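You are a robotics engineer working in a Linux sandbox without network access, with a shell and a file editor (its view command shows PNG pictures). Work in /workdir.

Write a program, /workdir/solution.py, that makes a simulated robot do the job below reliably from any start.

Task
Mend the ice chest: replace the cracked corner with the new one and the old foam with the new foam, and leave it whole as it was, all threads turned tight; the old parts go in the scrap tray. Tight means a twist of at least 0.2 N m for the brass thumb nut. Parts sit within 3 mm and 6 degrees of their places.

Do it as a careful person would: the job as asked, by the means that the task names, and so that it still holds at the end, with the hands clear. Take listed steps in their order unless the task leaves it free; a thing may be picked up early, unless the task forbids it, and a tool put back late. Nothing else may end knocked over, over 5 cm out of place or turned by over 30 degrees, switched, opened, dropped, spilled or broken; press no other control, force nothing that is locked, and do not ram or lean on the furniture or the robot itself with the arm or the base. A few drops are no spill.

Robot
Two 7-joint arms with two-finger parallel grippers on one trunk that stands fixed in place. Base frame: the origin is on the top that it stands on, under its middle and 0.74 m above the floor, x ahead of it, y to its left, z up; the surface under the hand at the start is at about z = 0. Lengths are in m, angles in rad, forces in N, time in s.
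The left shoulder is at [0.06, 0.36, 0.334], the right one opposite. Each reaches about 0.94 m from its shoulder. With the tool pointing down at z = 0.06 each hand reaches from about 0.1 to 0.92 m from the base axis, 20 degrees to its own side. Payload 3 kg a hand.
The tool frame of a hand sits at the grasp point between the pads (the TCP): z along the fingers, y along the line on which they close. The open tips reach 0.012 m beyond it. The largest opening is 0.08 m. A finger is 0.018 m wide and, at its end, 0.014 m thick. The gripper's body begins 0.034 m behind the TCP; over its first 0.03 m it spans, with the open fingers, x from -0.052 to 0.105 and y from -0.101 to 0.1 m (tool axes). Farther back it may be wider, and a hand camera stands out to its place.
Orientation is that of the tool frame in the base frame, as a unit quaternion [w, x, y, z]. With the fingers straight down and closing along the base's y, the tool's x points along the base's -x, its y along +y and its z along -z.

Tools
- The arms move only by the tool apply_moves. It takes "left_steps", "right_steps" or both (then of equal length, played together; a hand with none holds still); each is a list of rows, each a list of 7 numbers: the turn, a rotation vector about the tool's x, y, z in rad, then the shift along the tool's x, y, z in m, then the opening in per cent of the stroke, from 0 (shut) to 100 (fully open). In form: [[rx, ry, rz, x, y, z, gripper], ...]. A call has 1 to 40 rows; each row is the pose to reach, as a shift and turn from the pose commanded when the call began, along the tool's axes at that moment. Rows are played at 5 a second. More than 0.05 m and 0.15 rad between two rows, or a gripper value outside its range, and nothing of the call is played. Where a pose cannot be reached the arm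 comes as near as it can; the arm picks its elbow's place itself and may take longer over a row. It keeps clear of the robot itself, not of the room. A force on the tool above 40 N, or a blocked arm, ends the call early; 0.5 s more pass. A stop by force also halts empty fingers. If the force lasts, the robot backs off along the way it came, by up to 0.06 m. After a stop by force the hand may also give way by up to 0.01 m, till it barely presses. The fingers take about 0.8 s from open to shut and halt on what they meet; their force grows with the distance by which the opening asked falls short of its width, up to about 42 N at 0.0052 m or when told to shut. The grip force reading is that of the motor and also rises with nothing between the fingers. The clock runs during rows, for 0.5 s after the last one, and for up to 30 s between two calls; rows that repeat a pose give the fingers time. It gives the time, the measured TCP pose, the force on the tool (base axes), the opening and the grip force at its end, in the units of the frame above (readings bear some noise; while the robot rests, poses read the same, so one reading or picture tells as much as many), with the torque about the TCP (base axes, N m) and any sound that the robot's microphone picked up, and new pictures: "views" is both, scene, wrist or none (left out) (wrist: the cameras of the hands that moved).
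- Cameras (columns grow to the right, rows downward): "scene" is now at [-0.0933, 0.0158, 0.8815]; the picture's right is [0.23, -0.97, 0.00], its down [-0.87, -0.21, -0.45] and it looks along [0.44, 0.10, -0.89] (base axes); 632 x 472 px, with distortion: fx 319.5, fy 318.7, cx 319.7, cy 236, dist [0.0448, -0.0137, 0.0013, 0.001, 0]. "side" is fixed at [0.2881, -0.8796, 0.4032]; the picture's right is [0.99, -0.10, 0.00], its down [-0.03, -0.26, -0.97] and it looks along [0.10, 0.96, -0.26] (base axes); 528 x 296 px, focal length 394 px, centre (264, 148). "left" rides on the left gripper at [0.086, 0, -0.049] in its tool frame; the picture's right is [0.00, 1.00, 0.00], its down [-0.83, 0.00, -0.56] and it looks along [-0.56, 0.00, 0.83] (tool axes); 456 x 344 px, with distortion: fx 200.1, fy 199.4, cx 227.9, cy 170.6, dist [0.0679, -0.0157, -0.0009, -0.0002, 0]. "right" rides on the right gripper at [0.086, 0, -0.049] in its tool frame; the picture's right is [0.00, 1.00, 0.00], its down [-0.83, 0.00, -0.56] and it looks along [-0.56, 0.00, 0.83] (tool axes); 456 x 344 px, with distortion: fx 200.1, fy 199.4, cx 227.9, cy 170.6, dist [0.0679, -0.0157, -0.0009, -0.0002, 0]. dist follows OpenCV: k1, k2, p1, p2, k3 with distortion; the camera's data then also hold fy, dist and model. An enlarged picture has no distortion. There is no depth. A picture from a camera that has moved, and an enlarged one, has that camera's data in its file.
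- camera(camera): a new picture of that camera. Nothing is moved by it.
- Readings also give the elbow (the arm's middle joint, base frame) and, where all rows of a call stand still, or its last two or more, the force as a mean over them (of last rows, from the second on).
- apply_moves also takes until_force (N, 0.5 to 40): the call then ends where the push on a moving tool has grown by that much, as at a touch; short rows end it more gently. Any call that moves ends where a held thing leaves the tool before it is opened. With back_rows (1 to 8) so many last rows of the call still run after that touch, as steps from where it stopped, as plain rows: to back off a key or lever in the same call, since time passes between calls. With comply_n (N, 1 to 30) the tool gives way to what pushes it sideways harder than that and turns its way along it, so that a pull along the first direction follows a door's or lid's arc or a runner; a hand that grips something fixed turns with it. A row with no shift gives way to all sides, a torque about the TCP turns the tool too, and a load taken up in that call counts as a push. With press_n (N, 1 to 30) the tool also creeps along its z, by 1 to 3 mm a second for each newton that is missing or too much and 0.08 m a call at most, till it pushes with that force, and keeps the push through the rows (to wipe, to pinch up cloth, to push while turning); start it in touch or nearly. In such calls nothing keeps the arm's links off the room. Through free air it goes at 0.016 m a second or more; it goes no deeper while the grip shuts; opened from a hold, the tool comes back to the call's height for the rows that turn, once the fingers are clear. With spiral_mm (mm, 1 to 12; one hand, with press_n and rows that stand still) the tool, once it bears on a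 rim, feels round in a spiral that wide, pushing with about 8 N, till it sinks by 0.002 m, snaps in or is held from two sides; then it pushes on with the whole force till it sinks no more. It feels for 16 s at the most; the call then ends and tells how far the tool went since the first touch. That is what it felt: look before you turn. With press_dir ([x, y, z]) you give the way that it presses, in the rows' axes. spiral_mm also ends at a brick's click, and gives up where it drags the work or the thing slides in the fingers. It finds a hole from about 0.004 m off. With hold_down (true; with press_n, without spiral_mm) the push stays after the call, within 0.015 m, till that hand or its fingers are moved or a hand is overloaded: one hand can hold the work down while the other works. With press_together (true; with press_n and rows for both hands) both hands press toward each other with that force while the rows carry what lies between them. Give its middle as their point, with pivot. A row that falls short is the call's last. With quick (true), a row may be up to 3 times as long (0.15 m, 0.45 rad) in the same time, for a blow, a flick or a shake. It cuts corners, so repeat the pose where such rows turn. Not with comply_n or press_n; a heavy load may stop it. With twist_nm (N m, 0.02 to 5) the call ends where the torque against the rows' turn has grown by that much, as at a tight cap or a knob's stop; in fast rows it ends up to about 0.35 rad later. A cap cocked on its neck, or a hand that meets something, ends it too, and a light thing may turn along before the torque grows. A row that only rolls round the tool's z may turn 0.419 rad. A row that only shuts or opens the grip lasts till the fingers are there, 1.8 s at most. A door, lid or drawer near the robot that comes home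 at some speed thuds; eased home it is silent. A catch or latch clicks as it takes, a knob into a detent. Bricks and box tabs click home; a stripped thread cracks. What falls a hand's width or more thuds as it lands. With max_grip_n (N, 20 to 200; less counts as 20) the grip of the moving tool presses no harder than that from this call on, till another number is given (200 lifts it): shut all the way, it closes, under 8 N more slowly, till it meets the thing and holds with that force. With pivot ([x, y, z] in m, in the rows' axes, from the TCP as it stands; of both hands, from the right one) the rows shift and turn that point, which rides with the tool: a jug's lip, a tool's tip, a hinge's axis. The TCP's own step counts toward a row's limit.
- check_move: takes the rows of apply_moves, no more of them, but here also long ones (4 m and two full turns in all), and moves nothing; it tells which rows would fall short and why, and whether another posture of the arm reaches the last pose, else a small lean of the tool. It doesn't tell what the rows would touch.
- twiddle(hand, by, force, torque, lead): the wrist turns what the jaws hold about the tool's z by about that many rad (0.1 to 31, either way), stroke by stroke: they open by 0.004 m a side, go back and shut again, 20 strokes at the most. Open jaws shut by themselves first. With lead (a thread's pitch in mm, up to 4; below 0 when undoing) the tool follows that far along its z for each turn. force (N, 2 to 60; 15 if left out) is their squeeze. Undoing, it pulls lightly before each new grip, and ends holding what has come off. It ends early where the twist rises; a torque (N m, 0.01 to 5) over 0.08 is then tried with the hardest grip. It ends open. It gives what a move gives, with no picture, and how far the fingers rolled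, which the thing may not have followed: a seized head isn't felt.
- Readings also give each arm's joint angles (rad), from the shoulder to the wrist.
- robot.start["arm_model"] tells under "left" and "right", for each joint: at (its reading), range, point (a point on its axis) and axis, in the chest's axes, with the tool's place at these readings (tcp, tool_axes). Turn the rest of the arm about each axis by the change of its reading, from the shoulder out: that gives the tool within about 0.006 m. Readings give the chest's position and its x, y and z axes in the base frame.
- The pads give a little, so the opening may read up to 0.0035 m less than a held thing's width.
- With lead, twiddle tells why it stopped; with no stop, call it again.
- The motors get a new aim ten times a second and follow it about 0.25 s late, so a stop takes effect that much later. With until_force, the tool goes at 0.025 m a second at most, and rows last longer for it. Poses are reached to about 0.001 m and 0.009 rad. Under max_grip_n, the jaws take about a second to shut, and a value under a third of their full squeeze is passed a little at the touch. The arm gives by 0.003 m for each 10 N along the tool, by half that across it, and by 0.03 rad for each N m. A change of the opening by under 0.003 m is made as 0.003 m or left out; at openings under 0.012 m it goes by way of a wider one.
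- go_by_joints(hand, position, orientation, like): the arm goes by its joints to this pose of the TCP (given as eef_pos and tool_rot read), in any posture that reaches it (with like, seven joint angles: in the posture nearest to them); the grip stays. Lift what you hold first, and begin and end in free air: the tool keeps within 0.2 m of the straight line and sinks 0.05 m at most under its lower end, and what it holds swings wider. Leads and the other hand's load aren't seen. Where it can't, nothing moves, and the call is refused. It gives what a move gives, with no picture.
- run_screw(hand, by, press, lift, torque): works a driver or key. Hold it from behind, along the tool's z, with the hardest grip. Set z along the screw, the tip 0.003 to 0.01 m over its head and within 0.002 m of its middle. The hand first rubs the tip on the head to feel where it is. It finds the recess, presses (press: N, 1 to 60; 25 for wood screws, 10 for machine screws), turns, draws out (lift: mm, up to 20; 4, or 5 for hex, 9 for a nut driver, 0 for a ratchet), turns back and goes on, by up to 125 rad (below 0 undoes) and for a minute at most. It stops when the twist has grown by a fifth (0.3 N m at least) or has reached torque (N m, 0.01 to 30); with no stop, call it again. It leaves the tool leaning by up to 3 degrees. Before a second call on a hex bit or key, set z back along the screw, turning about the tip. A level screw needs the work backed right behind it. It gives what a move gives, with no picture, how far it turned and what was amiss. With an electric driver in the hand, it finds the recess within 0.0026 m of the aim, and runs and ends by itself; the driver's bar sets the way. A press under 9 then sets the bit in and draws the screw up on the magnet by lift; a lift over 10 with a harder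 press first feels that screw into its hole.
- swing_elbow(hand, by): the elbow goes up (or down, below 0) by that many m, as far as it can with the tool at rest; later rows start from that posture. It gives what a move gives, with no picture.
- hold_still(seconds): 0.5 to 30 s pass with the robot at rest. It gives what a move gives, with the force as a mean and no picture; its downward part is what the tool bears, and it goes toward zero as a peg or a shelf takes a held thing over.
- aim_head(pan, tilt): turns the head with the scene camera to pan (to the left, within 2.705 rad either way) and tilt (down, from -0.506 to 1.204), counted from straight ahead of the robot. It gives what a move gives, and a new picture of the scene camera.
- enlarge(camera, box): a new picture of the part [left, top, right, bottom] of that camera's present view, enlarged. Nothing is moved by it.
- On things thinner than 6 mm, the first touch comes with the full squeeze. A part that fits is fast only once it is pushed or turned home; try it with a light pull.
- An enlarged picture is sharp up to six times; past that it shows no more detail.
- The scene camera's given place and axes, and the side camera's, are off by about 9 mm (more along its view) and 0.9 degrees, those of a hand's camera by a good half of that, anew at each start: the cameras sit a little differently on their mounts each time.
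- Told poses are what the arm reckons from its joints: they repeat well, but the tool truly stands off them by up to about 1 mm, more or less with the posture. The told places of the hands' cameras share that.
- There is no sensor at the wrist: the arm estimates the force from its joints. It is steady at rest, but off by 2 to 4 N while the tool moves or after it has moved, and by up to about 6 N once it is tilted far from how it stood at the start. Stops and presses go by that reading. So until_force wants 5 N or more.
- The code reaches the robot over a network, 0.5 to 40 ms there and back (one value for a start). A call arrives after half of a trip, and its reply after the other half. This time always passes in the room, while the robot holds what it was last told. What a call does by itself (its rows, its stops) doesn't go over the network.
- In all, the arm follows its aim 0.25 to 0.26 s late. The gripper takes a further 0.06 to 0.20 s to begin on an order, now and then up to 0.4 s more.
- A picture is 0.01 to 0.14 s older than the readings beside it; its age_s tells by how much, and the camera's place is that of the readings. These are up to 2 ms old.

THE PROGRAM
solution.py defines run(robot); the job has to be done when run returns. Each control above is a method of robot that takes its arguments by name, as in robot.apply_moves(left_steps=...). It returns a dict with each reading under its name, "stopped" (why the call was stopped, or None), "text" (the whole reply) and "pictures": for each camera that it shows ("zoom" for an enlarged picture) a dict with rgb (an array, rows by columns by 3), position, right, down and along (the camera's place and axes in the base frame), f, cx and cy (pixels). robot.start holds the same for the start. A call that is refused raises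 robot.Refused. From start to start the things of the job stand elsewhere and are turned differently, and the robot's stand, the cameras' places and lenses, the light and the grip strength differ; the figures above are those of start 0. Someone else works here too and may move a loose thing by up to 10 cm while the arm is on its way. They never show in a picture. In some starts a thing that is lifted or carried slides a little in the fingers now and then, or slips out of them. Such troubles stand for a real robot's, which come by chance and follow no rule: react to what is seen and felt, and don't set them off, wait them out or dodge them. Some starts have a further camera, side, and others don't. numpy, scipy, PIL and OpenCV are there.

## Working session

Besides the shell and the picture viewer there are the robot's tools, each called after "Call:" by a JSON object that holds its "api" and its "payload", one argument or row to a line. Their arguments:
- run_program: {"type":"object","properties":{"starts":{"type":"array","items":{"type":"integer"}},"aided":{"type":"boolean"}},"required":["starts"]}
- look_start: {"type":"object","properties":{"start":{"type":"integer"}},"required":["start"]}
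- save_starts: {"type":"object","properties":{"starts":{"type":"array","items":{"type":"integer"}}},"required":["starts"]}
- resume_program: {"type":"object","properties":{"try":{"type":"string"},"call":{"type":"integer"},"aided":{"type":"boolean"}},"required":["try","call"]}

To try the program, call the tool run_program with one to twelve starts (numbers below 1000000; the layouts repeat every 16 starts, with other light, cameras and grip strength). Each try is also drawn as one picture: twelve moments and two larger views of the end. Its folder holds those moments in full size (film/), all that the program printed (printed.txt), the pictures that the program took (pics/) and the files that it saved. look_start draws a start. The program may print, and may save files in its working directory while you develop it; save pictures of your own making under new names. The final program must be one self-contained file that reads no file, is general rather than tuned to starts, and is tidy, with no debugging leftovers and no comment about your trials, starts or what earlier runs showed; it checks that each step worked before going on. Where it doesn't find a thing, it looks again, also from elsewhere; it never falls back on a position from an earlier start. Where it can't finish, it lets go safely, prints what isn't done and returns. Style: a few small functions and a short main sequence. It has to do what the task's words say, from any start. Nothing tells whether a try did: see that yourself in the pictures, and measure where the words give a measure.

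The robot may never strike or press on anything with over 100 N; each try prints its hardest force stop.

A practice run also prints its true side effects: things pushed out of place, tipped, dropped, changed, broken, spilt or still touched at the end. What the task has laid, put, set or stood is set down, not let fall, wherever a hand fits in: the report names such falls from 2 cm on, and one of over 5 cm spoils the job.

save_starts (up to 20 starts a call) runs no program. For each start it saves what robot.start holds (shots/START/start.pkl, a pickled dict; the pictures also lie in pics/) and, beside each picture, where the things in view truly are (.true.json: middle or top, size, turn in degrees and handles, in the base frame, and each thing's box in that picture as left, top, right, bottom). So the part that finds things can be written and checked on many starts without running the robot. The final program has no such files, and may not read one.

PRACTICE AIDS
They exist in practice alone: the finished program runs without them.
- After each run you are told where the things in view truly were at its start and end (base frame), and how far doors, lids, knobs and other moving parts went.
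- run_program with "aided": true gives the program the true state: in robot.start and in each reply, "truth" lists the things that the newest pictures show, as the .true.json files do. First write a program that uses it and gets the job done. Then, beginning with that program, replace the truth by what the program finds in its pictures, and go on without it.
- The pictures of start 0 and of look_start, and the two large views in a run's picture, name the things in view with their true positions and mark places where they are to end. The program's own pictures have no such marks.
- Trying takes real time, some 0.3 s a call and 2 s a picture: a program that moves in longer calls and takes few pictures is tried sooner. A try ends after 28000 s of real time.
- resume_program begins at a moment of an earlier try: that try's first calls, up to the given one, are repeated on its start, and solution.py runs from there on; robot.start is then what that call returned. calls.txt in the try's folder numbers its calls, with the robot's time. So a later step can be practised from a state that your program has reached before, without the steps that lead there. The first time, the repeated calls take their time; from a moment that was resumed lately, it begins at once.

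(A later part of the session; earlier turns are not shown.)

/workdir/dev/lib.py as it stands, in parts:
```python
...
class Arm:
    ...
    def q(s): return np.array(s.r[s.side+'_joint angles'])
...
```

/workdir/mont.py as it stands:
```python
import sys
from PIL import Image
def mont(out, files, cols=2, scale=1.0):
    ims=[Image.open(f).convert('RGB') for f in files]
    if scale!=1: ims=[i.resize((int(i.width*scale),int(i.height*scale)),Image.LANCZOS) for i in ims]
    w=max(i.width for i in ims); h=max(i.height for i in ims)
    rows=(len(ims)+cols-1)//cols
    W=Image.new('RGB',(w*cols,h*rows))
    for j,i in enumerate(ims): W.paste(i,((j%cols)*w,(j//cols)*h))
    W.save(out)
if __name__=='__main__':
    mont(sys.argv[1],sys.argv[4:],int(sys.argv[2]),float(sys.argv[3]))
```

```bash
cd /workdir; ls runs; d=$(ls -d runs/*start0 | tail -1); grep -v '^    T' $d/printed.txt | cut -c1-260
```

```text
002_start0
003_start0
004_start0
005_start0
005_start2
{'stopped': None, 'text': "right hand would fall short: row 2, 3 (row 2: the arm would meet the robot's body; short by 0.0 m and 1.641 rad; no clear posture reaches the last pose from here; it does with the tool turned by [-0.524, 0.0, 0.0] rad about the base 
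[parked] t=2.8 wall=5 p=[0.3007 0.6194 0.4201] err=[ 0.7 -0.6  0.1] yaw=28.60 z=[ 0.0005 -0.0019 -1.    ] f=[-0.2 -0.2  0.6] tq=[-0.01, 0.0, 0.12] w=0.08 gf=0.0 q=[-0.284 -0.726 -0.417  2.447 -0.276  1.384 -0.052] stopped=None
[above] t=5.1 wall=8 p=[0.3727 0.1481 0.2996] err=[-0.3642  0.505  -0.4   ] yaw=57.74 z=[-0.0008 -0.0027 -1.    ] f=[ 1.1 -0.2  0.5] tq=[0.03, 0.32, 0.13] w=0.08 gf=0.1 q=[ 0.737  0.183  0.298  1.929 -0.063  1.042  0.054] stopped=None
[above] t=6.3 wall=10 p=[0.3445 0.1813 0.2159] err=[-0.2109 -0.1952 -0.1   ] yaw=57.39 z=[-0.0025 -0.0037 -1.    ] f=[ 0.5 -0.5  0.8] tq=[0.0, 0.33, -0.06] w=0.0365 gf=0.0 q=[ 0.796  0.335  0.311  1.951 -0.131  0.878  0.173] stopped=None
[rolled] t=7.7 wall=12 p=[0.3445 0.1812 0.2157] err=[-0.2109 -0.2952 -0.3   ] yaw=-30.60 z=[-0.0025 -0.0014 -1.    ] f=[ 0.4  2.3 -0.5] tq=[-0.37, 0.1, 0.14] w=0.0365 gf=0.1 q=[ 0.976  0.321  0.119  1.955 -0.047  0.869  1.651] stopped=None
[at nut] t=8.8 wall=13 p=[0.3445 0.1814 0.1774] err=[-0.2109 -0.0952 -0.1   ] yaw=-30.13 z=[-0.0025 -0.0014 -1.    ] f=[-0.8 -0.8  1.6] tq=[-0.03, 0.09, 0.12] w=0.0365 gf=0.0 q=[ 0.976  0.382  0.115  1.976 -0.059  0.789  1.651] stopped=None
[shut] t=9.8 wall=15 p=[0.3443 0.1812 0.1774] err=[-0.4109 -0.2952 -0.1   ] yaw=-30.13 z=[-0.0025 -0.0014 -1.    ] f=[-0.9 -2.1  1.3] tq=[-0.07, 0.1, 0.16] w=0.0238 gf=41.8 q=[ 0.976  0.38   0.115  1.976 -0.059  0.789  1.651] stopped=None
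[turned -5.0] t=13.0 wall=24 p=[0.3443 0.1812 0.1782] err=[-0.4109 -0.2952 -0.088 ] yaw=-106.42 z=[ 0.0004  0.0028 -1.    ] f=[ 2.7 -1.4 -0.1] tq=[0.03, 0.38, 0.11] w=0.0238 gf=42.2 q=[ 0.253  0.579  0.906  1.95  -0.585  0.895 -2.964] stopped=None
[([0.405, 0.22, 0.089], -95.0, 0), ([0.344, 0.181, 0.171], -171.0, 0), ([0.401, 0.114, 0.17], -95.0, 0)]
[back] t=17.1 wall=31 p=[0.3442 0.1813 0.178 ] err=[-0.5109 -0.1952 -0.288 ] yaw=-13.89 z=[ 0.002  -0.0002 -1.    ] f=[0.7 1.4 0. ] tq=[-0.15, 0.19, 0.09] w=0.0319 gf=0.0 q=[ 0.941  0.382  0.154  1.976 -0.082  0.789  1.386] stopped=None
[shut] t=18.0 wall=33 p=[0.3442 0.1811 0.178 ] err=[-0.5109 -0.3952 -0.288 ] yaw=-13.78 z=[ 0.002  -0.0002 -1.    ] f=[0.1 1.  0.5] tq=[-0.25, 0.23, -0.02] w=0.0238 gf=42.2 q=[ 0.941  0.38   0.154  1.976 -0.084  0.791  1.384] stopped=None
[turned -9.6] t=20.9 wall=41 p=[0.3444 0.1812 0.1787] err=[-0.3109 -0.2952 -0.3335] yaw=-105.11 z=[ 0.0028 -0.0004 -1.    ] f=[0.6 1.6 1.9] tq=[-0.45, 0.18, 0.17] w=0.0238 gf=41.9 q=[ 0.262  0.574  0.899  1.948 -0.578  0.899 -2.99 ] stopped=None
[([0.405, 0.22, 0.089], -95.0, 0), ([0.344, 0.182, 0.171], 97.0, 0), ([0.401, 0.114, 0.17], -95.0, 0)]
[back] t=25.5 wall=47 p=[0.3444 0.1812 0.1786] err=[-0.3109 -0.2952 -0.4335] yaw=-14.36 z=[ 0.0005  0.004  -1.    ] f=[ 0.1 -0.3  0.3] tq=[-0.04, 0.16, 0.21] w=0.0319 gf=0.0 q=[ 0.946  0.379  0.148  1.979 -0.075  0.785  1.388] stopped=None
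[shut] t=26.6 wall=49 p=[0.3441 0.1812 0.1787] err=[-0.6109 -0.2952 -0.3335] yaw=-13.55 z=[ 0.0002  0.002  -1.    ] f=[-0.8  0.5  0.4] tq=[-0.21, 0.1, 0.16] w=0.0235 gf=41.9 q=[ 0.944  0.379  0.15   1.979 -0.077  0.787  1.377] stopped=None
[turned -14.3] t=29.6 wall=58 p=[0.3444 0.1814 0.1794] err=[-0.3109 -0.0952 -0.3778] yaw=-105.60 z=[-0.0004 -0.0028 -1.    ] f=[1.4 0.9 0.4] tq=[-0.1, 0.25, -0.01] w=0.0235 gf=42.2 q=[ 0.265  0.572  0.895  1.946 -0.571  0.899 -2.986] stopped=None
[([0.405, 0.22, 0.089], -95.0, 0), ([0.344, 0.182, 0.172], 4.0, 0), ([0.401, 0.114, 0.17], -95.0, 0)]
[back] t=34.1 wall=65 p=[0.3447 0.1812 0.1795] err=[-0.0109 -0.2952 -0.2778] yaw=-14.70 z=[ 0.0025  0.0037 -1.    ] f=[1.5 1.4 1.5] tq=[-0.29, 0.18, -0.01] w=0.0316 gf=0.0 q=[ 0.948  0.377  0.145  1.977 -0.075  0.789  1.393] stopped=None
[shut] t=35.1 wall=68 p=[0.3444 0.1812 0.1796] err=[-0.3109 -0.2952 -0.1778] yaw=-14.48 z=[ 0.0022  0.0017 -1.    ] f=[0.6 0.3 2.4] tq=[-0.28, 0.06, -0.11] w=0.0235 gf=42.4 q=[ 0.948  0.377  0.147  1.979 -0.077  0.789  1.391] stopped=None
[turned -19.0] t=38.0 wall=77 p=[0.344  0.1812 0.1805] err=[-0.7109 -0.2952 -0.0244] yaw=-105.53 z=[ 0.0016  0.0012 -1.    ] f=[0.8 0.2 1.7] tq=[-0.11, 0.23, 0.09] w=0.0235 gf=42.0 q=[ 0.265  0.567  0.894  1.95  -0.569  0.895 -2.988] stopped=None
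[([0.405, 0.221, 0.089], -95.0, 0), ([0.344, 0.182, 0.173], -87.0, 0), ([0.401, 0.114, 0.17], -95.0, 0)]
[back] t=42.5 wall=85 p=[0.3442 0.1813 0.1807] err=[-0.5109 -0.1952  0.1756] yaw=-14.59 z=[-0.0042 -0.0015 -1.    ] f=[ 0.   0.5 -1.1] tq=[-0.03, 0.08, 0.16] w=0.0316 gf=0.1 q=[ 0.948  0.377  0.147  1.974 -0.072  0.798  1.389] stopped=None
[shut] t=43.5 wall=87 p=[0.3438 0.1813 0.1807] err=[-0.9109 -0.1952  0.1756] yaw=-14.14 z=[-0.0042 -0.0015 -1.    ] f=[-1.1  0.1 -0.2] tq=[-0.11, 0.05, 0.03] w=0.0235 gf=41.9 q=[ 0.946  0.377  0.148  1.974 -0.072  0.798  1.381] stopped=None
[turned -23.7] t=46.4 wall=97 p=[0.3441 0.1817 0.1814] err=[-0.6109  0.2048  0.1306] yaw=-105.69 z=[ 0.0016  0.0012 -1.    ] f=[ 0.6  1.6 -1.1] tq=[-0.2, 0.22, 0.06] w=0.0235 gf=42.4 q=[ 0.267  0.564  0.892  1.948 -0.564  0.897 -2.988] stopped=None
[([0.405, 0.221, 0.089], -95.0, 0), ([0.344, 0.182, 0.174], -179.0, 0), ([0.401, 0.114, 0.17], -95.0, 0)]
[back] t=50.9 wall=105 p=[0.3447 0.1812 0.1809] err=[-0.0109 -0.2952 -0.3694] yaw=-14.70 z=[-0.0003 -0.002  -1.    ] f=[ 0.1  0.5 -1.2] tq=[-0.02, 0.16, 0.13] w=0.0316 gf=0.1 q=[ 0.949  0.377  0.145  1.974 -0.075  0.798  1.393] stopped=None
[shut] t=51.8 wall=106 p=[0.3441 0.1814 0.1807] err=[-0.6109 -0.0952 -0.5694] yaw=-14.25 z=[-0.0002 -0.002  -1.    ] f=[-0.4 -0.7 -0.6] tq=[-0.13, 0.09, 0.11] w=0.0235 gf=42.2 q=[ 0.948  0.377  0.147  1.974 -0.075  0.798  1.384] stopped=None
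[turned -28.4] t=54.8 wall=117 p=[0.3443 0.1815 0.1814] err=[-0.4109  0.0048 -0.6149] yaw=-105.69 z=[-0.0012  0.0016 -1.    ] f=[ 1.6  1.2 -1.4] tq=[-0.09, 0.38, 0.05] w=0.0235 gf=42.5 q=[ 0.269  0.564  0.89   1.948 -0.559  0.897 -2.991] stopped=None
[([0.405, 0.221, 0.089], -95.0, 0), ([0.344, 0.182, 0.174], 89.0, 0), ([0.401, 0.115, 0.17], -95.0, 0)]
[pull] t=55.6 wall=121 p=[0.3443 0.1815 0.1814] err=[-0.4109  0.0048 -2.6149] yaw=-105.85 z=[-0.0012  0.0016 -1.    ] f=[ 2.2  2.5 -6.9] tq=[-0.06, 0.37, 0.08] w=0.0235 gf=42.1 q=[ 0.271  0.564  0.888  1.948 -0.557  0.897 -2.99 ] stopped=None
[back] t=60.3 wall=128 p=[0.3448 0.1813 0.1814] err=[ 0.0891 -0.1952 -0.6149] yaw=-15.06 z=[-0.002   0.0003 -1.    ] f=[-1.3  1.1 -1.3] tq=[-0.1, -0.04, 0.03] w=0.0325 gf=0.0 q=[ 0.949  0.375  0.143  1.974 -0.07   0.796  1.396] stopped=None
[shut] t=61.2 wall=129 p=[0.3444 0.1813 0.1814] err=[-0.3109 -0.1952 -0.6149] yaw=-14.25 z=[-0.002   0.0002 -1.    ] f=[-1.3  0.6 -0.8] tq=[-0.15, 0.09, 0.04] w=0.0235 gf=41.6 q=[ 0.948  0.375  0.147  1.974 -0.072  0.796  1.384] stopped=None
[turned -33.1] t=64.2 wall=138 p=[0.3441 0.1812 0.1823] err=[-0.6109 -0.2952 -0.4604] yaw=-105.85 z=[-0.0028  0.0004 -1.    ] f=[-3.3 -2.4  0.3] tq=[0.06, 0.13, 0.08] w=0.0235 gf=42.2 q=[ 0.269  0.56   0.89   1.95  -0.555  0.897 -2.991] stopped=None
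[([0.405, 0.221, 0.089], -95.0, 0), ([0.344, 0.182, 0.175], -2.0, 0), ([0.401, 0.115, 0.17], -95.0, 0)]
[pull] t=65.0 wall=142 p=[0.344  0.1812 0.1823] err=[-0.7109 -0.2952 -2.4604] yaw=-106.10 z=[-0.0028  0.0004 -1.    ] f=[-0.9  0.5 -5.2] tq=[0.08, 0.08, 0.12] w=0.0235 gf=42.5 q=[ 0.269  0.56   0.888  1.95  -0.555  0.895 -2.986] stopped=None
[back] t=70.2 wall=148 p=[0.3446 0.1812 0.1821] err=[-0.1109 -0.2952 -0.6604] yaw=-15.17 z=[ 0.0003  0.002  -1.    ] f=[-0.5  0.3  0.6] tq=[-0.27, 0.04, 0.06] w=0.0316 gf=0.1 q=[ 0.949  0.374  0.143  1.976 -0.072  0.796  1.4  ] stopped=None
[shut] t=71.3 wall=151 p=[0.3441 0.1813 0.1823] err=[-0.6109 -0.1952 -0.4604] yaw=-14.48 z=[-0.0017  0.0022 -1.    ] f=[0.  0.9 0.9] tq=[-0.17, 0.05, -0.03] w=0.0235 gf=42.4 q=[ 0.948  0.374  0.147  1.976 -0.073  0.796  1.389] stopped=None
[turned -37.7] t=74.3 wall=160 p=[0.3439 0.1814 0.183 ] err=[-0.8109 -0.0952 -0.5067] yaw=-105.78 z=[-0.0012  0.0016 -1.    ] f=[-0.6 -0.8  1.7] tq=[-0.04, 0.16, 0.08] w=0.0235 gf=41.8 q=[ 0.272  0.557  0.887  1.95  -0.55   0.895 -2.995] stopped=None
[([0.405, 0.221, 0.089], -95.0, 0), ([0.344, 0.182, 0.176], -94.0, 0), ([0.401, 0.115, 0.17], -95.0, 0)]
[pull] t=75.2 wall=163 p=[0.3439 0.1815 0.183 ] err=[-0.8109  0.0048 -2.5067] yaw=-105.94 z=[-0.0028  0.0004 -1.    ] f=[-2.9 -1.1 -2.9] tq=[-0.03, 0.13, 0.07] w=0.0235 gf=42.4 q=[ 0.272  0.557  0.885  1.948 -0.55   0.897 -2.993] stopped=None
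[back] t=79.8 wall=170 p=[0.3444 0.1815 0.1829] err=[-0.3109  0.0048 -0.6067] yaw=-15.51 z=[-0.0017  0.0023 -1.    ] f=[ 1.2 -0.6 -0.3] tq=[0.16, 0.3, 0.06] w=0.0316 gf=0.1 q=[ 0.951  0.374  0.141  1.974 -0.07   0.798  1.403] stopped=None
[shut] t=80.9 wall=171 p=[0.344  0.1815 0.1828] err=[-0.7109  0.0048 -0.7067] yaw=-14.82 z=[-0.002   0.0003 -1.    ] f=[1.1 0.  0.8] tq=[-0.03, 0.39, -0.06] w=0.0235 gf=41.7 q=[ 0.949  0.374  0.145  1.974 -0.072  0.799  1.393] stopped=None
[turned -42.4] t=83.9 wall=180 p=[0.3443 0.1814 0.1842] err=[-0.4109 -0.0952 -0.0536] yaw=-105.69 z=[ 0.0056 -0.0008 -1.    ] f=[ 0.1  0.9 -0.1] tq=[-0.15, 0.46, 0.15] w=0.0235 gf=42.3 q=[ 0.278  0.552  0.881  1.95  -0.55   0.895 -2.995] stopped=None
[([0.405, 0.221, 0.089], -95.0, 0), ([0.344, 0.182, 0.177], 176.0, 0), ([0.401, 0.115, 0.17], -95.0, 0)]
[pull] t=84.8 wall=183 p=[0.3444 0.1814 0.1855] err=[-0.3109 -0.0952 -0.7536] yaw=-105.94 z=[ 0.0056 -0.0008 -1.    ] f=[ 1.2  0.7 -0.5] tq=[-0.18, 0.31, -0.06] w=0.0235 gf=42.3 q=[ 0.276  0.548  0.883  1.95  -0.546  0.897 -2.995] stopped=None
[back] t=89.9 wall=190 p=[0.3448 0.1809 0.1835] err=[ 0.0891 -0.5952 -0.7536] yaw=-15.06 z=[ 0.0003  0.002  -1.    ] f=[-0.1  0.   1.7] tq=[-0.13, 0.04, 0.11] w=0.0316 gf=0.1 q=[ 0.951  0.37   0.141  1.976 -0.072  0.798  1.396] stopped=None
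[shut] t=90.9 wall=191 p=[0.3446 0.1809 0.1834] err=[-0.1109 -0.5952 -0.8536] yaw=-14.93 z=[ 0.0003  0.002  -1.    ] f=[0.1 0.2 1.6] tq=[-0.2, 0.07, 0.06] w=0.0235 gf=42.1 q=[ 0.949  0.37   0.143  1.976 -0.072  0.798  1.395] stopped=None
[turned -47.1] t=93.8 wall=199 p=[0.3442 0.1813 0.1846] err=[-0.5109 -0.1952 -0.4008] yaw=-105.28 z=[-0.0044 -0.0008 -1.    ] f=[-0.7 -0.1  0.9] tq=[-0.16, 0.26, 0.04] w=0.0235 gf=42.0 q=[ 0.274  0.555  0.885  1.946 -0.541  0.902 -3.009] stopped=None
[([0.405, 0.221, 0.089], -95.0, 0), ([0.344, 0.182, 0.177], 86.0, 0), ([0.401, 0.115, 0.17], -95.0, 0)]
[pull] t=94.7 wall=202 p=[0.3447 0.1813 0.1866] err=[-0.0109 -0.1952 -0.4008] yaw=-105.60 z=[-0.0044 -0.0008 -1.    ] f=[ 0.9  1.3 -0.4] tq=[-0.16, 0.03, 0.03] w=0.0235 gf=42.0 q=[ 0.272  0.55   0.885  1.946 -0.538  0.902 -3.005] stopped=None
[up] t=96.8 wall=206 p=[0.3445 0.1814 0.227 ] err=[-0.2109 -0.0952 -0.0008] yaw=-105.60 z=[-0.0044 -0.0008 -1.    ] f=[-1.   1.1 -0.6] tq=[-0.24, -0.1, 0.18] w=0.0235 gf=41.9 q=[ 0.23   0.487  0.942  1.925 -0.473  0.97  -3.044] stopped=None
     ["stopped in row 1 (right hand): the force on the tool changed by as much as was asked; the commanded pose now lies on the row's line, as far along as the tool got"]
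[down] t=102.1 wall=217 p=[0.3838 0.2565 0.1655] err=[0. 0. 0.] yaw=125.90 z=[ 0.0045 -0.     -1.    ] f=[ 1.5 -0.9  0.6] tq=[-0.04, 0.35, 0.0] w=0.0235 gf=42.0 q=[ 0.686  0.698  0.494  1.581 -0.384  0.96  -0.894] stopped=stopped in row 1 (right hand): the for
[above] t=106.2 wall=222 p=[0.4009 0.1152 0.2165] err=[-0.444   1.1976  0.5   ] yaw=125.90 z=[ 0.0009  0.0018 -1.    ] f=[1.1 1.  0.4] tq=[-0.08, 0.3, 0.03] w=0.0357 gf=0.2 q=[ 0.401  0.29   0.569  2.059 -0.209  0.845 -1.107] stopped=None
[rolled] t=108.9 wall=225 p=[0.4014 0.1148 0.2154] err=[ 0.056   0.7976 -0.6   ] yaw=-35.17 z=[ 0.0013 -0.0025 -1.    ] f=[0.  0.8 0.3] tq=[-0.09, 0.01, -0.03] w=0.0357 gf=0.0 q=[ 0.728  0.255  0.229  2.059 -0.079  0.838  1.616] stopped=None
[at nut] t=110.0 wall=226 p=[0.4014 0.1144 0.1771] err=[ 0.056   0.3976 -0.4   ] yaw=-35.17 z=[ 0.0013 -0.0025 -1.    ] f=[ 1.   1.2 -0.3] tq=[-0.12, 0.22, 0.14] w=0.0357 gf=0.0 q=[ 0.735  0.319  0.218  2.08  -0.103  0.754  1.63 ] stopped=None
[shut] t=111.0 wall=228 p=[0.4013 0.1141 0.1772] err=[-0.044   0.0976 -0.3   ] yaw=-35.17 z=[-0.0012 -0.0038 -1.    ] f=[-0.3 -2.   1.5] tq=[-0.26, 0.3, 0.08] w=0.0241 gf=42.1 q=[ 0.733  0.318  0.218  2.082 -0.103  0.754  1.63 ] stopped=None
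[turned -4.9] t=114.1 wall=237 p=[0.4005 0.1139 0.1776] err=[-0.8405 -0.1025 -0.6846] yaw=-112.59 z=[-0.0033 -0.0022 -1.    ] f=[-3.7 -3.8  2.5] tq=[-0.14, 0.04, 0.07] w=0.0241 gf=42.3 q=[ 0.007  0.543  0.995  2.053 -0.599  0.871 -2.976] stopped=None
[([0.405, 0.221, 0.089], -95.0, 0), ([0.384, 0.257, 0.158], -43.0, 0), ([0.401, 0.115, 0.171], -172.0, 0)]
[back] t=118.3 wall=244 p=[0.4014 0.1144 0.1777] err=[ 0.0595  0.3975 -0.5846] yaw=-20.73 z=[ 0.002  -0.0004 -1.    ] f=[ 1.3 -0.1  0.7] tq=[-0.19, 0.23, 0.16] w=0.0319 gf=0.1 q=[ 0.712  0.318  0.241  2.084 -0.112  0.75   1.384] stopped=None
[shut] t=119.3 wall=246 p=[0.4014 0.1142 0.1776] err=[ 0.0595  0.1975 -0.6846] yaw=-20.39 z=[ 0.002  -0.0004 -1.    ] f=[ 0.7 -0.8  1.6] tq=[-0.27, 0.2, 0.17] w=0.0241 gf=42.5 q=[ 0.712  0.318  0.241  2.084 -0.112  0.752  1.381] stopped=None
[turned -9.6] t=122.2 wall=256 p=[0.4006 0.1138 0.1787] err=[-0.7371 -0.2025 -0.3296] yaw=-111.76 z=[-0.0005 -0.0028 -1.    ] f=[-4.  -2.3  0.3] tq=[-0.11, 0.12, 0.07] w=0.0241 gf=42.4 q=[ 0.017  0.531  0.981  2.054 -0.585  0.867 -2.997] stopped=None
[([0.405, 0.221, 0.089], -95.0, 0), ([0.384, 0.257, 0.158], -43.0, 0), ([0.401, 0.115, 0.171], 96.0, 0)]
[back] t=126.3 wall=262 p=[0.4014 0.1143 0.179 ] err=[ 0.0629  0.2975 -0.0296] yaw=-21.20 z=[ 0.0027  0.0036 -1.    ] f=[ 0.8  0.2 -0.2] tq=[-0.06, 0.21, 0.01] w=0.0319 gf=0.0 q=[ 0.721  0.312  0.232  2.087 -0.105  0.747  1.389] stopped=None
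[shut] t=127.2 wall=264 p=[0.4014 0.114  0.1788] err=[ 0.0629 -0.0025 -0.2296] yaw=-21.09 z=[ 0.0027  0.0036 -1.    ] f=[ 1.1 -0.4 -0.3] tq=[-0.05, 0.25, -0.01] w=0.0241 gf=41.8 q=[ 0.721  0.312  0.232  2.087 -0.106  0.749  1.388] stopped=None
[turned -14.3] t=130.2 wall=273 p=[0.4005 0.1139 0.1795] err=[-0.8338 -0.1025 -0.2757] yaw=-111.76 z=[-0.0017 -0.0011 -1.    ] f=[-2.  -0.3  1.5] tq=[-0.1, 0.23, -0.07] w=0.0241 gf=42.1 q=[ 0.012  0.531  0.988  2.054 -0.586  0.867 -2.995] stopped=None
[([0.405, 0.221, 0.089], -95.0, 0), ([0.384, 0.257, 0.158], -43.0, 0), ([0.401, 0.115, 0.172], 6.0, 0)]
[back] t=134.8 wall=281 p=[0.4016 0.114  0.1793] err=[ 0.2662 -0.0025 -0.4757] yaw=-21.20 z=[ 0.0027  0.0036 -1.    ] f=[0.6 0.  1.8] tq=[-0.13, 0.2, 0.05] w=0.0319 gf=0.0 q=[ 0.717  0.312  0.236  2.086 -0.108  0.75   1.389] stopped=None
[shut] t=135.8 wall=282 p=[0.4015 0.1139 0.1793] err=[ 0.1662 -0.1025 -0.4757] yaw=-21.09 z=[ 0.0023  0.0016 -1.    ] f=[ 0.6 -0.9  1.7] tq=[-0.12, 0.21, 0.02] w=0.0241 gf=42.1 q=[ 0.717  0.312  0.236  2.086 -0.108  0.75   1.389] stopped=None
[turned -19.0] t=138.7 wall=291 p=[0.4003 0.1134 0.1801] err=[-1.0305 -0.6026 -0.422 ] yaw=-111.92 z=[-0.0005 -0.0028 -1.    ] f=[-2.7 -2.5 -0.2] tq=[-0.03, 0.16, 0.14] w=0.0241 gf=41.8 q=[ 0.023  0.522  0.976  2.056 -0.572  0.864 -3.   ] stopped=None
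[([0.405, 0.221, 0.089], -95.0, 0), ([0.384, 0.257, 0.158], -43.0, 0), ([0.401, 0.115, 0.173], -85.0, 0)]
[back] t=143.3 wall=298 p=[0.4012 0.1144 0.18  ] err=[-0.1305  0.3974 -0.522 ] yaw=-21.90 z=[-0.0023 -0.0016 -1.    ] f=[2.2 1.9 0.1] tq=[-0.3, 0.42, 0.2] w=0.0319 gf=0.1 q=[ 0.724  0.312  0.229  2.08  -0.098  0.759  1.396] stopped=None
[shut] t=144.2 wall=299 p=[0.4011 0.1142 0.1801] err=[-0.2305  0.1974 -0.422 ] yaw=-21.43 z=[-0.0023 -0.0016 -1.    ] f=[2.3 1.6 0. ] tq=[-0.34, 0.44, 0.13] w=0.0241 gf=42.2 q=[ 0.723  0.312  0.23   2.082 -0.099  0.759  1.388] stopped=None
[turned -23.7] t=147.2 wall=308 p=[0.4003 0.1139 0.181 ] err=[-1.0271 -0.1026 -0.2681] yaw=-112.59 z=[-0.0011  0.0017 -1.    ] f=[-1.7 -0.8  1.4] tq=[-0.21, 0.17, 0.11] w=0.0241 gf=42.1 q=[ 0.031  0.511  0.965  2.058 -0.559  0.857 -3.   ] stopped=None
[([0.405, 0.221, 0.089], -95.0, 0), ([0.384, 0.257, 0.158], -43.0, 0), ([0.401, 0.115, 0.174], -177.0, 0)]
[back] t=151.7 wall=314 p=[0.4012 0.1145 0.1813] err=[-0.1271  0.4974  0.0319] yaw=-22.15 z=[-0.0008 -0.0039 -1.    ] f=[ 1.1 -0.1 -0.6] tq=[0.02, 0.08, 0.14] w=0.0319 gf=0.1 q=[ 0.731  0.311  0.222  2.079 -0.099  0.763  1.403] stopped=None
[shut] t=152.6 wall=316 p=[0.4011 0.1144 0.1811] err=[-0.2271  0.3974 -0.1681] yaw=-22.15 z=[-0.0004 -0.002  -1.    ] f=[ 0.3 -0.6 -0.6] tq=[-0.06, 0.05, 0.11] w=0.0241 gf=42.2 q=[ 0.731  0.311  0.222  2.08  -0.098  0.763  1.401] stopped=None
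[turned -28.4] t=155.6 wall=324 p=[0.4007 0.114  0.1818] err=[-0.6238 -0.0026 -0.2163] yaw=-112.18 z=[-0.0044 -0.0006 -1.    ] f=[-1.9 -0.7  0.2] tq=[-0.14, 0.23, 0.12] w=0.0241 gf=42.5 q=[ 0.038  0.506  0.958  2.056 -0.548  0.859 -3.012] stopped=None
[([0.405, 0.221, 0.089], -95.0, 0), ([0.384, 0.257, 0.158], -43.0, 0), ([0.401, 0.115, 0.174], 93.0, 0)]
[pull] t=156.5 wall=327 p=[0.4007 0.114  0.1818] err=[-0.6238 -0.0026 -2.2163] yaw=-112.43 z=[-0.005  -0.0033 -1.    ] f=[-1.9  0.4 -5. ] tq=[-0.1, 0.23, 0.15] w=0.0241 gf=42.3 q=[ 0.038  0.506  0.958  2.056 -0.548  0.859 -3.011] stopped=None
[back] t=161.5 wall=334 p=[0.4012 0.1143 0.1815] err=[-0.1238  0.2974 -0.5163] yaw=-22.96 z=[ 0.0043  0.0012 -1.    ] f=[1.5 1.4 1.2] tq=[-0.16, 0.3, 0.05] w=0.0319 gf=0.0 q=[ 0.738  0.307  0.215  2.084 -0.099  0.756  1.417] stopped=None
[shut] t=162.5 wall=335 p=[0.4012 0.1142 0.1814] err=[-0.1238  0.1974 -0.6163] yaw=-22.84 z=[ 0.0039 -0.0008 -1.    ] f=[0.9 0.9 1.3] tq=[-0.1, 0.15, -0.05] w=0.0241 gf=41.9 q=[ 0.738  0.307  0.216  2.086 -0.099  0.756  1.415] stopped=None
[turned -33.1] t=165.5 wall=344 p=[0.4006 0.1139 0.1824] err=[-0.7204 -0.1026 -0.3667] yaw=-112.17 z=[-0.0005 -0.0028 -1.    ] f=[-2.4 -1.4  1.5] tq=[-0.14, 0.1, 0.03] w=0.0241 gf=42.0 q=[ 0.044  0.503  0.953  2.056 -0.545  0.859 -3.016] stopped=None
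[([0.405, 0.221, 0.089], -95.0, 0), ([0.384, 0.257, 0.158], -43.0, 0), ([0.401, 0.115, 0.175], 4.0, 0)]
[pull] t=166.4 wall=347 p=[0.4006 0.1139 0.1824] err=[-0.7204 -0.1026 -2.3667] yaw=-112.17 z=[-0.0005 -0.0028 -1.    ] f=[-1.6  0.3 -3.4] tq=[-0.14, 0.1, 0.06] w=0.0241 gf=41.5 q=[ 0.044  0.503  0.953  2.056 -0.545  0.859 -3.014] stopped=None
[back] t=171.0 wall=354 p=[0.4012 0.1141 0.1827] err=[-0.1204  0.0974 -0.0667] yaw=-22.73 z=[ 0.0024  0.0016 -1.    ] f=[ 0.6  1.1 -0.4] tq=[-0.13, 0.18, 0.13] w=0.0319 gf=0.1 q=[ 0.737  0.305  0.216  2.086 -0.096  0.757  1.408] stopped=None
[shut] t=172.2 wall=356 p=[0.4013 0.1141 0.1828] err=[-0.0204  0.0974  0.0333] yaw=-22.48 z=[ 0.0024  0.0016 -1.    ] f=[ 1.   1.9 -0.6] tq=[-0.25, 0.14, 0.04] w=0.0241 gf=42.6 q=[ 0.737  0.305  0.216  2.086 -0.096  0.757  1.407] stopped=None
[turned -37.8] t=175.1 wall=364 p=[0.4009 0.114  0.1837] err=[-0.4171 -0.0027  0.1842] yaw=-112.59 z=[-0.0039 -0.005  -1.    ] f=[-0.5 -0.9  0.6] tq=[0.13, 0.22, 0.21] w=0.0241 gf=41.6 q=[ 0.047  0.497  0.948  2.054 -0.536  0.86  -3.012] stopped=None
[([0.405, 0.221, 0.089], -95.0, 0), ([0.384, 0.257, 0.158], -43.0, 0), ([0.401, 0.115, 0.176], -87.0, 0)]
[pull] t=176.0 wall=367 p=[0.4009 0.1137 0.1854] err=[-0.4171 -0.3027 -0.1158] yaw=-112.84 z=[-0.0022 -0.0039 -1.    ] f=[ 1.  -1.1  0.4] tq=[0.06, 0.29, 0.26] w=0.0241 gf=41.9 q=[ 0.045  0.492  0.951  2.054 -0.532  0.862 -3.011] stopped=None
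[up] t=178.2 wall=370 p=[0.4011 0.114  0.2254] err=[-0.2171 -0.0027 -0.1158] yaw=-112.84 z=[-0.0022 -0.0039 -1.    ] f=[0.6 0.  1.4] tq=[-0.23, 0.18, 0.13] w=0.0241 gf=42.0 q=[-0.01   0.424  1.021  2.037 -0.454  0.93  -3.06 ] stopped=None
     ["stopped in row 1 (right hand): the force on the tool changed by as much as was asked; the commanded pose now lies on the row's line, as far along as the tool got"]
[down] t=183.6 wall=379 p=[0.4343 0.2527 0.1654] err=[0. 0. 0.] yaw=117.90 z=[ 0.0017 -0.001  -1.    ] f=[ 0.3 -1.2  1.8] tq=[0.03, 0.35, 0.01] w=0.0241 gf=41.5 q=[ 0.616  0.78   0.534  1.457 -0.436  1.023 -0.805] stopped=stopped in row 1 (right hand): the for
[above bar] t=188.4 wall=387 p=[0.3724 0.1476 0.1936] err=[-0.6729 -0.0946 -0.4   ] yaw=129.95 z=[-0.0008 -0.0018 -1.    ] f=[-2.3 -2.   0.9] tq=[0.12, -0.18, 0.04] w=0.0281 gf=0.0 q=[ 0.391  0.391  0.66   2.021 -0.319  0.834 -1.037] stopped=None
     ["stopped in row 2 (right hand): the force on the tool changed by as much as was asked; the commanded pose now lies on the row's line, as far along as the tool got"]
[at bar] t=189.6 wall=390 p=[0.3728 0.148  0.1888] err=[0. 0. 0.] yaw=129.95 z=[-0.0035 -0.0028 -1.    ] f=[-0.9  0.3  2.5] tq=[-0.03, 0.05, 0.17] w=0.0281 gf=0.0 q=[ 0.396  0.401  0.654  2.019 -0.326  0.827 -1.031] stopped=stopped in row 2 (right hand): the f
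[bar shut] t=191.1 wall=396 p=[0.3728 0.148  0.1887] err=[ 0.   0.  -0.1] yaw=129.95 z=[-0.0008 -0.0018 -1.    ] f=[-1.   0.4  1.1] tq=[-0.05, 0.06, 0.24] w=0.0 gf=32.8 q=[ 0.396  0.401  0.654  2.021 -0.326  0.826 -1.03 ] stopped=None
[bar up] t=193.6 wall=398 p=[0.3725 0.148  0.239 ] err=[-0.3  0.   0.2] yaw=129.95 z=[-0.0008 -0.0018 -1.    ] f=[-0.2 -0.3  0.6] tq=[-0.18, 0.13, -0.04] w=0.0 gf=33.0 q=[ 0.363  0.314  0.695  1.991 -0.25   0.923 -1.08 ] stopped=None
     ["stopped in row 1 (right hand): the force on the tool changed by as much as was asked; the commanded pose now lies on the row's line, as far along as the tool got"]
[down] t=198.1 wall=407 p=[0.4657 0.2147 0.1637] err=[0. 0. 0.] yaw=84.89 z=[ 0.0016  0.0042 -1.    ] f=[ 0.9 -0.2  0.2] tq=[-0.01, 0.21, 0.12] w=0.0 gf=32.2 q=[ 0.602  0.707  0.44   1.548 -0.344  0.962 -0.333] stopped=stopped in row 1 (right hand): the force 
     ["stopped in row 4 (right hand): the force on the tool changed by as much as was asked; the commanded pose now lies on the row's line, as far along as the tool got"]
[at corner] t=216.4 wall=434 p=[0.3374 0.1166 0.1756] err=[0. 0. 0.] yaw=84.89 z=[-0.0003 -0.0057 -1.    ] f=[-0.5 -0.6  1.5] tq=[-0.07, 0.02, 0.0] w=0.08 gf=0.1 q=[ 0.482  0.276  0.567  2.201 -0.225  0.723 -0.279] stopped=stopped in row 4 (right hand): the fo
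[shut] t=218.2 wall=440 p=[0.3372 0.1165 0.1756] err=[-0.2 -0.1  0. ] yaw=84.73 z=[-0.0003 -0.0056 -1.    ] f=[ 0.8 -1.1  0.8] tq=[0.04, 0.22, 0.06] w=0.049 gf=41.7 q=[ 0.482  0.276  0.567  2.201 -0.227  0.724 -0.279] stopped=None
[corner up] t=221.5 wall=447 p=[0.3368 0.116  0.2461] err=[-0.6 -0.6  0.5] yaw=84.73 z=[-0.0003 -0.0056 -1.    ] f=[ 0.8 -1.5  0.7] tq=[-0.02, 0.21, 0.06] w=0.049 gf=41.2 q=[ 0.447  0.136  0.609  2.161 -0.103  0.876 -0.363] stopped=None
     ["stopped in row 2 (right hand): the force on the tool changed by as much as was asked; the commanded pose now lies on the row's line, as far along as the tool got"]
[tray] t=227.2 wall=460 p=[ 0.4506 -0.0699  0.0535] err=[0. 0. 0.] yaw=85.06 z=[-0.0028  0.0001 -1.    ] f=[ 0.1 -0.7 -0.9] tq=[0.04, 0.07, 0.1] w=0.0487 gf=41.9 q=[ 0.318  0.403  0.274  2.416 -0.307  0.354 -0.623] stopped=stopped in row 2 (right hand): the fo
[at foam] t=246.5 wall=484 p=[0.3355 0.1165 0.1635] err=[-1.2283 -0.1441 -1.5   ] yaw=85.06 z=[ 0.0042 -0.0016 -1.    ] f=[0.1 1.5 1.8] tq=[-0.35, 0.13, 0.02] w=0.0798 gf=0.1 q=[ 0.374  0.323  0.675  2.208 -0.321  0.702 -0.215] stopped=None
     ['stopped in row 1 (right hand): the held thing left the tool; the commanded pose is now the measured one']
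[shut] t=247.8 wall=487 p=[0.3358 0.1166 0.1641] err=[0. 0. 0.] yaw=85.06 z=[ 0.0042 -0.0016 -1.    ] f=[0.6 0.4 3.4] tq=[-0.29, 0.27, 0.02] w=0.0316 gf=1.9 q=[ 0.374  0.321  0.675  2.208 -0.319  0.703 -0.216] stopped=stopped in row 1 (right hand): the held th
[foam up] t=251.3 wall=495 p=[0.3352 0.1162 0.2342] err=[-0.6 -0.4  0.1] yaw=85.22 z=[ 0.0057 -0.0002 -1.    ] f=[ 0.5 -0.7 -0.1] tq=[-0.03, 0.09, 0.01] w=0.0336 gf=2.5 q=[ 0.318  0.169  0.744  2.178 -0.161  0.841 -0.325] stopped=None
     ["stopped in row 2 (right hand): the force on the tool changed by as much as was asked; the commanded pose now lies on the row's line, as far along as the tool got"]
[tray] t=257.5 wall=508 p=[ 0.4503 -0.1604  0.0556] err=[0. 0. 0.] yaw=85.22 z=[ 0.0057 -0.0002 -1.    ] f=[-0.4  1.2  0.8] tq=[-0.22, 0.07, 0.04] w=0.0336 gf=2.3 q=[ 0.129  0.314  0.279  2.576 -0.328  0.274 -0.773] stopped=stopped in row 2 (right hand): the f
[end] t=271.4 wall=526 p=[0.371  0.0945 0.257 ] err=[ 0.5956 -0.5588  0.    ] yaw=-33.10 z=[ 0.0013 -0.0025 -1.    ] f=[0.4 0.1 1.6] tq=[-0.12, 0.15, 0.13] w=0.08 gf=0.1 q=[ 0.332  0.119  0.651  2.152 -0.096  0.899  1.618] stopped=None
```

```bash
cd /workdir/runs/005_start0; head -1 printed.txt; python3 ../../mont.py /tmp/a.png 4 0.85 bar0.png bar1.png c0.png c1.png c3.png c4.png c4s.png c5.png f0.png f1.png f2.png fs.png f3z.png f4.png f4s.png ps.png p0.png p1.png p2.png f5.png; grep "old foam" printed.txt | head -3
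```

```text
{'stopped': None, 'text': "right hand would fall short: row 2, 3 (row 2: the arm would meet the robot's body; short by 0.0 m and 1.641 rad; no clear posture reaches the last pose from here; it does with the tool turned by [-0.524, 0.0, 0.0] rad about the base axes)", 'right hand would fall short': "row 2, 3 (row 2: the arm would meet the robot's body; short by 0.0 m and 1.641 rad; no clear posture reaches the last pose from here; it does with the tool turned by [-0.524, 0.0, 0.0] rad about the base axes)", 'truth': [{'name': 'ice chest', 'centre': [0.406, 0.22, 0.089], 'size': [0.294, 0.187, 0.177], 'yaw': -95.0, 'tilt': 0, 'foot_top_z': [0.0, 0.177]}, {'name': 'new corner', 'centre': [0.127, -0.001, 0.016], 'size': [0.077, 0.077, 0.051], 'yaw': -6.0, 'tilt': 22, 'foot_top_z': [-0.028, 0.06]}, {'name': 'new foam', 'centre': [0.22, 0.151, 0.028], 'size': [0.04, 0.04, 0.056], 'yaw': -117.0, 'tilt': 0, 'foot_top_z': [0.0, 0.056]}, {'name': 'clamp bar', 'centre': [0.373, 0.148, 0.16], 'size': [0.11, 0.016, 0.009], 'yaw': -50.0, 'tilt': 0, 'foot_top_z': [0.155, 0.164]}, {'name': 'brass thumb nut', 'centre': [0.344, 0.182, 0.17], 'size': [0.025, 0.025, 0.012], 'yaw': -95.0, 'tilt': 0, 'foot_top_z': [0.164, 0.176]}, {'name': 'brass thumb nut', 'centre': [0.401, 0.114, 0.17], 'size': [0.025, 0.025, 0.012], 'yaw': -95.0, 'tilt': 0, 'foot_top_z': [0.164, 0.176]}, {'name': 'cracked corner', 'centre': [0.35, 0.128, 0.152], 'size': [0.077, 0.077, 0.051], 'yaw': -95.0, 'tilt': 0, 'foot_top_z': [0.126, 0.177]}, {'name': 'corner scrap', 'top': [0.45, -0.116, 0.004], 'size': [0.194, 0.119], 'yaw': -86.0}, {'name': 'chest leaflet', 'centre': [0.642, -0.175, 0.133], 'size': [0.42, 0.193, 0.265], 'yaw': -88.0, 'tilt': 0, 'foot_top_z': [0.0, 0.265]}, {'name': 'scrap tray', 'centre':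 [0.45, -0.116, 0.015], 'size': [0.2, 0.125, 0.03], 'yaw': -86.0, 'tilt': 0, 'foot_top_z': [0.0, 0.03]}], 'pictures': {}}
    T {'name': 'old foam', 'centre': [0.337, 0.117, 0.144], 'size': [0.04, 0.04, 0.056], 'yaw': -95.0, 'tilt': 0, 'foot_top_z': [0.116, 0.172]}
    T {'name': 'old foam', 'centre': [0.337, 0.117, 0.144], 'size': [0.04, 0.04, 0.056], 'yaw': -95.0, 'tilt': 0, 'foot_top_z': [0.116, 0.172]}
    T {'name': 'old foam', 'centre': [0.337, 0.117, 0.144], 'size': [0.04, 0.04, 0.056], 'yaw': -95.0, 'tilt': 0, 'foot_top_z': [0.116, 0.172]}
```

View /tmp/a.png

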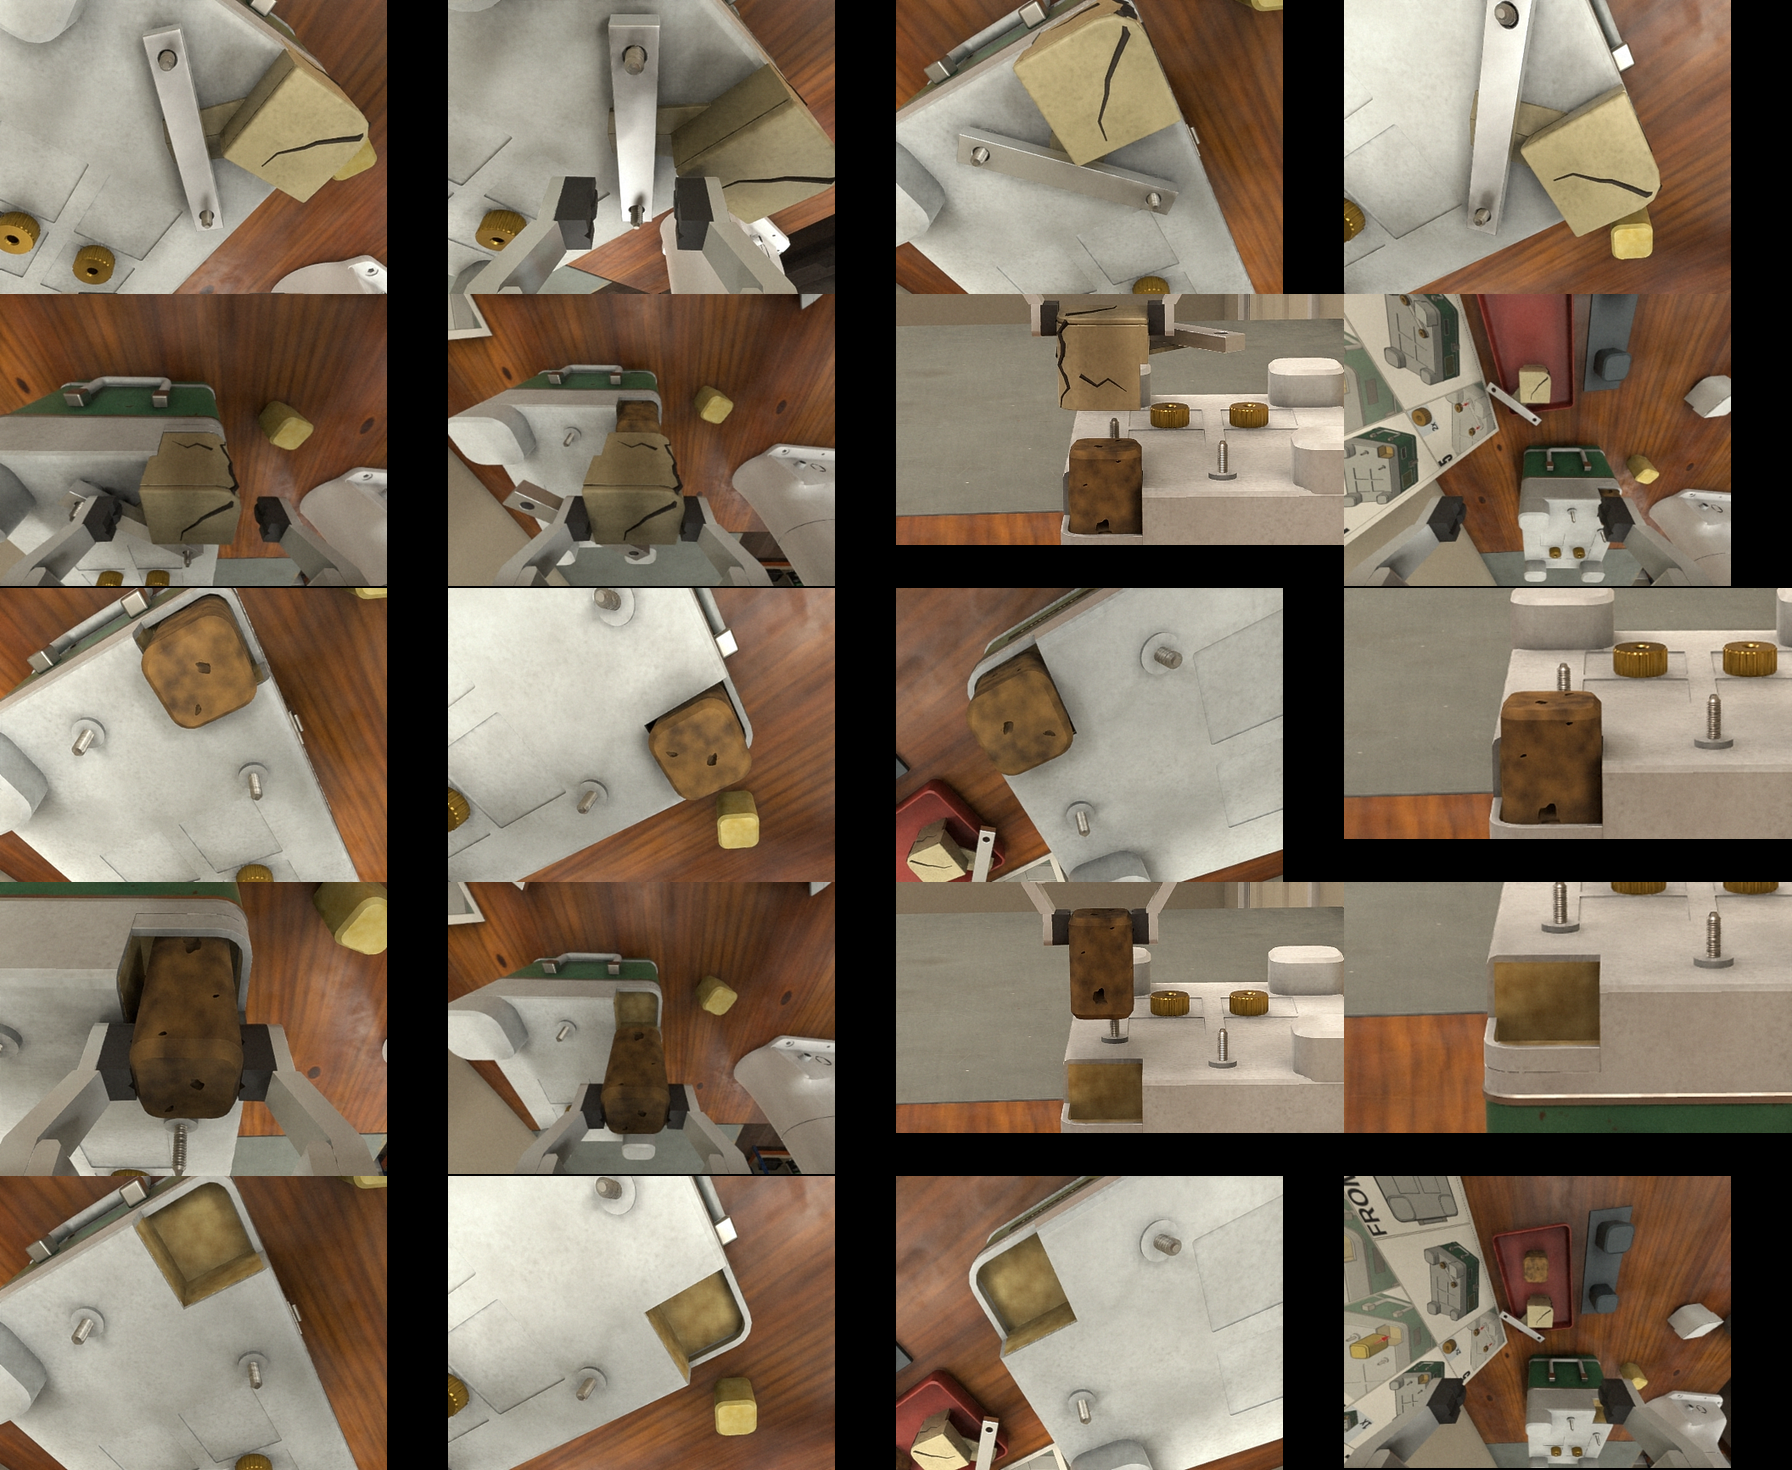

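```bash
cd /workdir; cat > dev/ortho.py <<'E'
import numpy as np, cv2, pickle
from scipy.spatial.transform import Rotation as Rot
from scipy.optimize import least_squares
from PIL import Image
np.set_printoptions(precision=4, suppress=True, linewidth=200)
def rz(a): return Rot.from_euler('z', a).as_matrix()
def cam(pic,d=np.zeros(6)):
    A=np.array([pic['right'],pic['down'],pic['along']]).T
    return np.array(pic['position'])+A@d[:3], A@Rot.from_rotvec(d[3:]).as_matrix()
def proj(pic,P,d=np.zeros(6)):
    o,A=cam(pic,d); q=(P-o)@A; x,y=q[...,0]/q[...,2],q[...,1]/q[...,2]
    if 'dist' in pic:
        k1,k2,p1,p2,k3=pic['dist']; r2=x*x+y*y; g=1+r2*(k1+r2*(k2+r2*k3))
        x,y=x*g+2*p1*x*y+p2*(r2+2*x*x), y*g+p1*(r2+2*y*y)+2*p2*x*y
    return np.stack([pic['cx']+pic['f']*x,pic['cy']+pic.get('fy',pic['f'])*y],-1)
def ortho(pic,C,yaw,x0,x1,y0,y1,z,res,d=np.zeros(6)):
    X,Y=np.meshgrid(np.arange(x0,x1,res),np.arange(y1,y0,-res))
    P=np.stack([X,Y,np.full_like(X,z)],-1)@rz(yaw).T+C
    uv=proj(pic,P,d).astype(np.float32)
    return cv2.remap(pic['rgb'],uv[...,0],uv[...,1],cv2.INTER_CUBIC)
def load(f): return pickle.load(open(f,'rb'))
E
cat > /tmp/ba.py <<'E'
import sys; sys.path.insert(0,'/workdir/dev')
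from ortho import *
run='/workdir/runs/005_start0/'
names=['p0','p1','p2','f0','f1','f2','bar0','c0','c1','c2']
pics=[load(run+n+'.pkl')['pic'] for n in names]
C=np.array([0.4055,0.2207,0]); yaw=np.radians(-95)
res=0.00025
ims=[ortho(p,C,yaw,-0.02,0.16,-0.11,0.07,0.152,res) for p in pics[:3]]
Image.fromarray(np.hstack(ims)).save('/tmp/a.png')
print({k:v for k,v in pics[0].items() if k!='rgb'})
E
python3 /tmp/ba.py
```

```text
{'position': array([0.3128, 0.0781, 0.3055]), 'right': array([-0.8414,  0.5405,  0.0024]), 'down': array([0.4486, 0.6958, 0.5609]), 'along': array([ 0.3015,  0.473 , -0.8279]), 'f': 410.2, 'cx': 242.2, 'cy': 219.1, 'age_s': 0.028}
```

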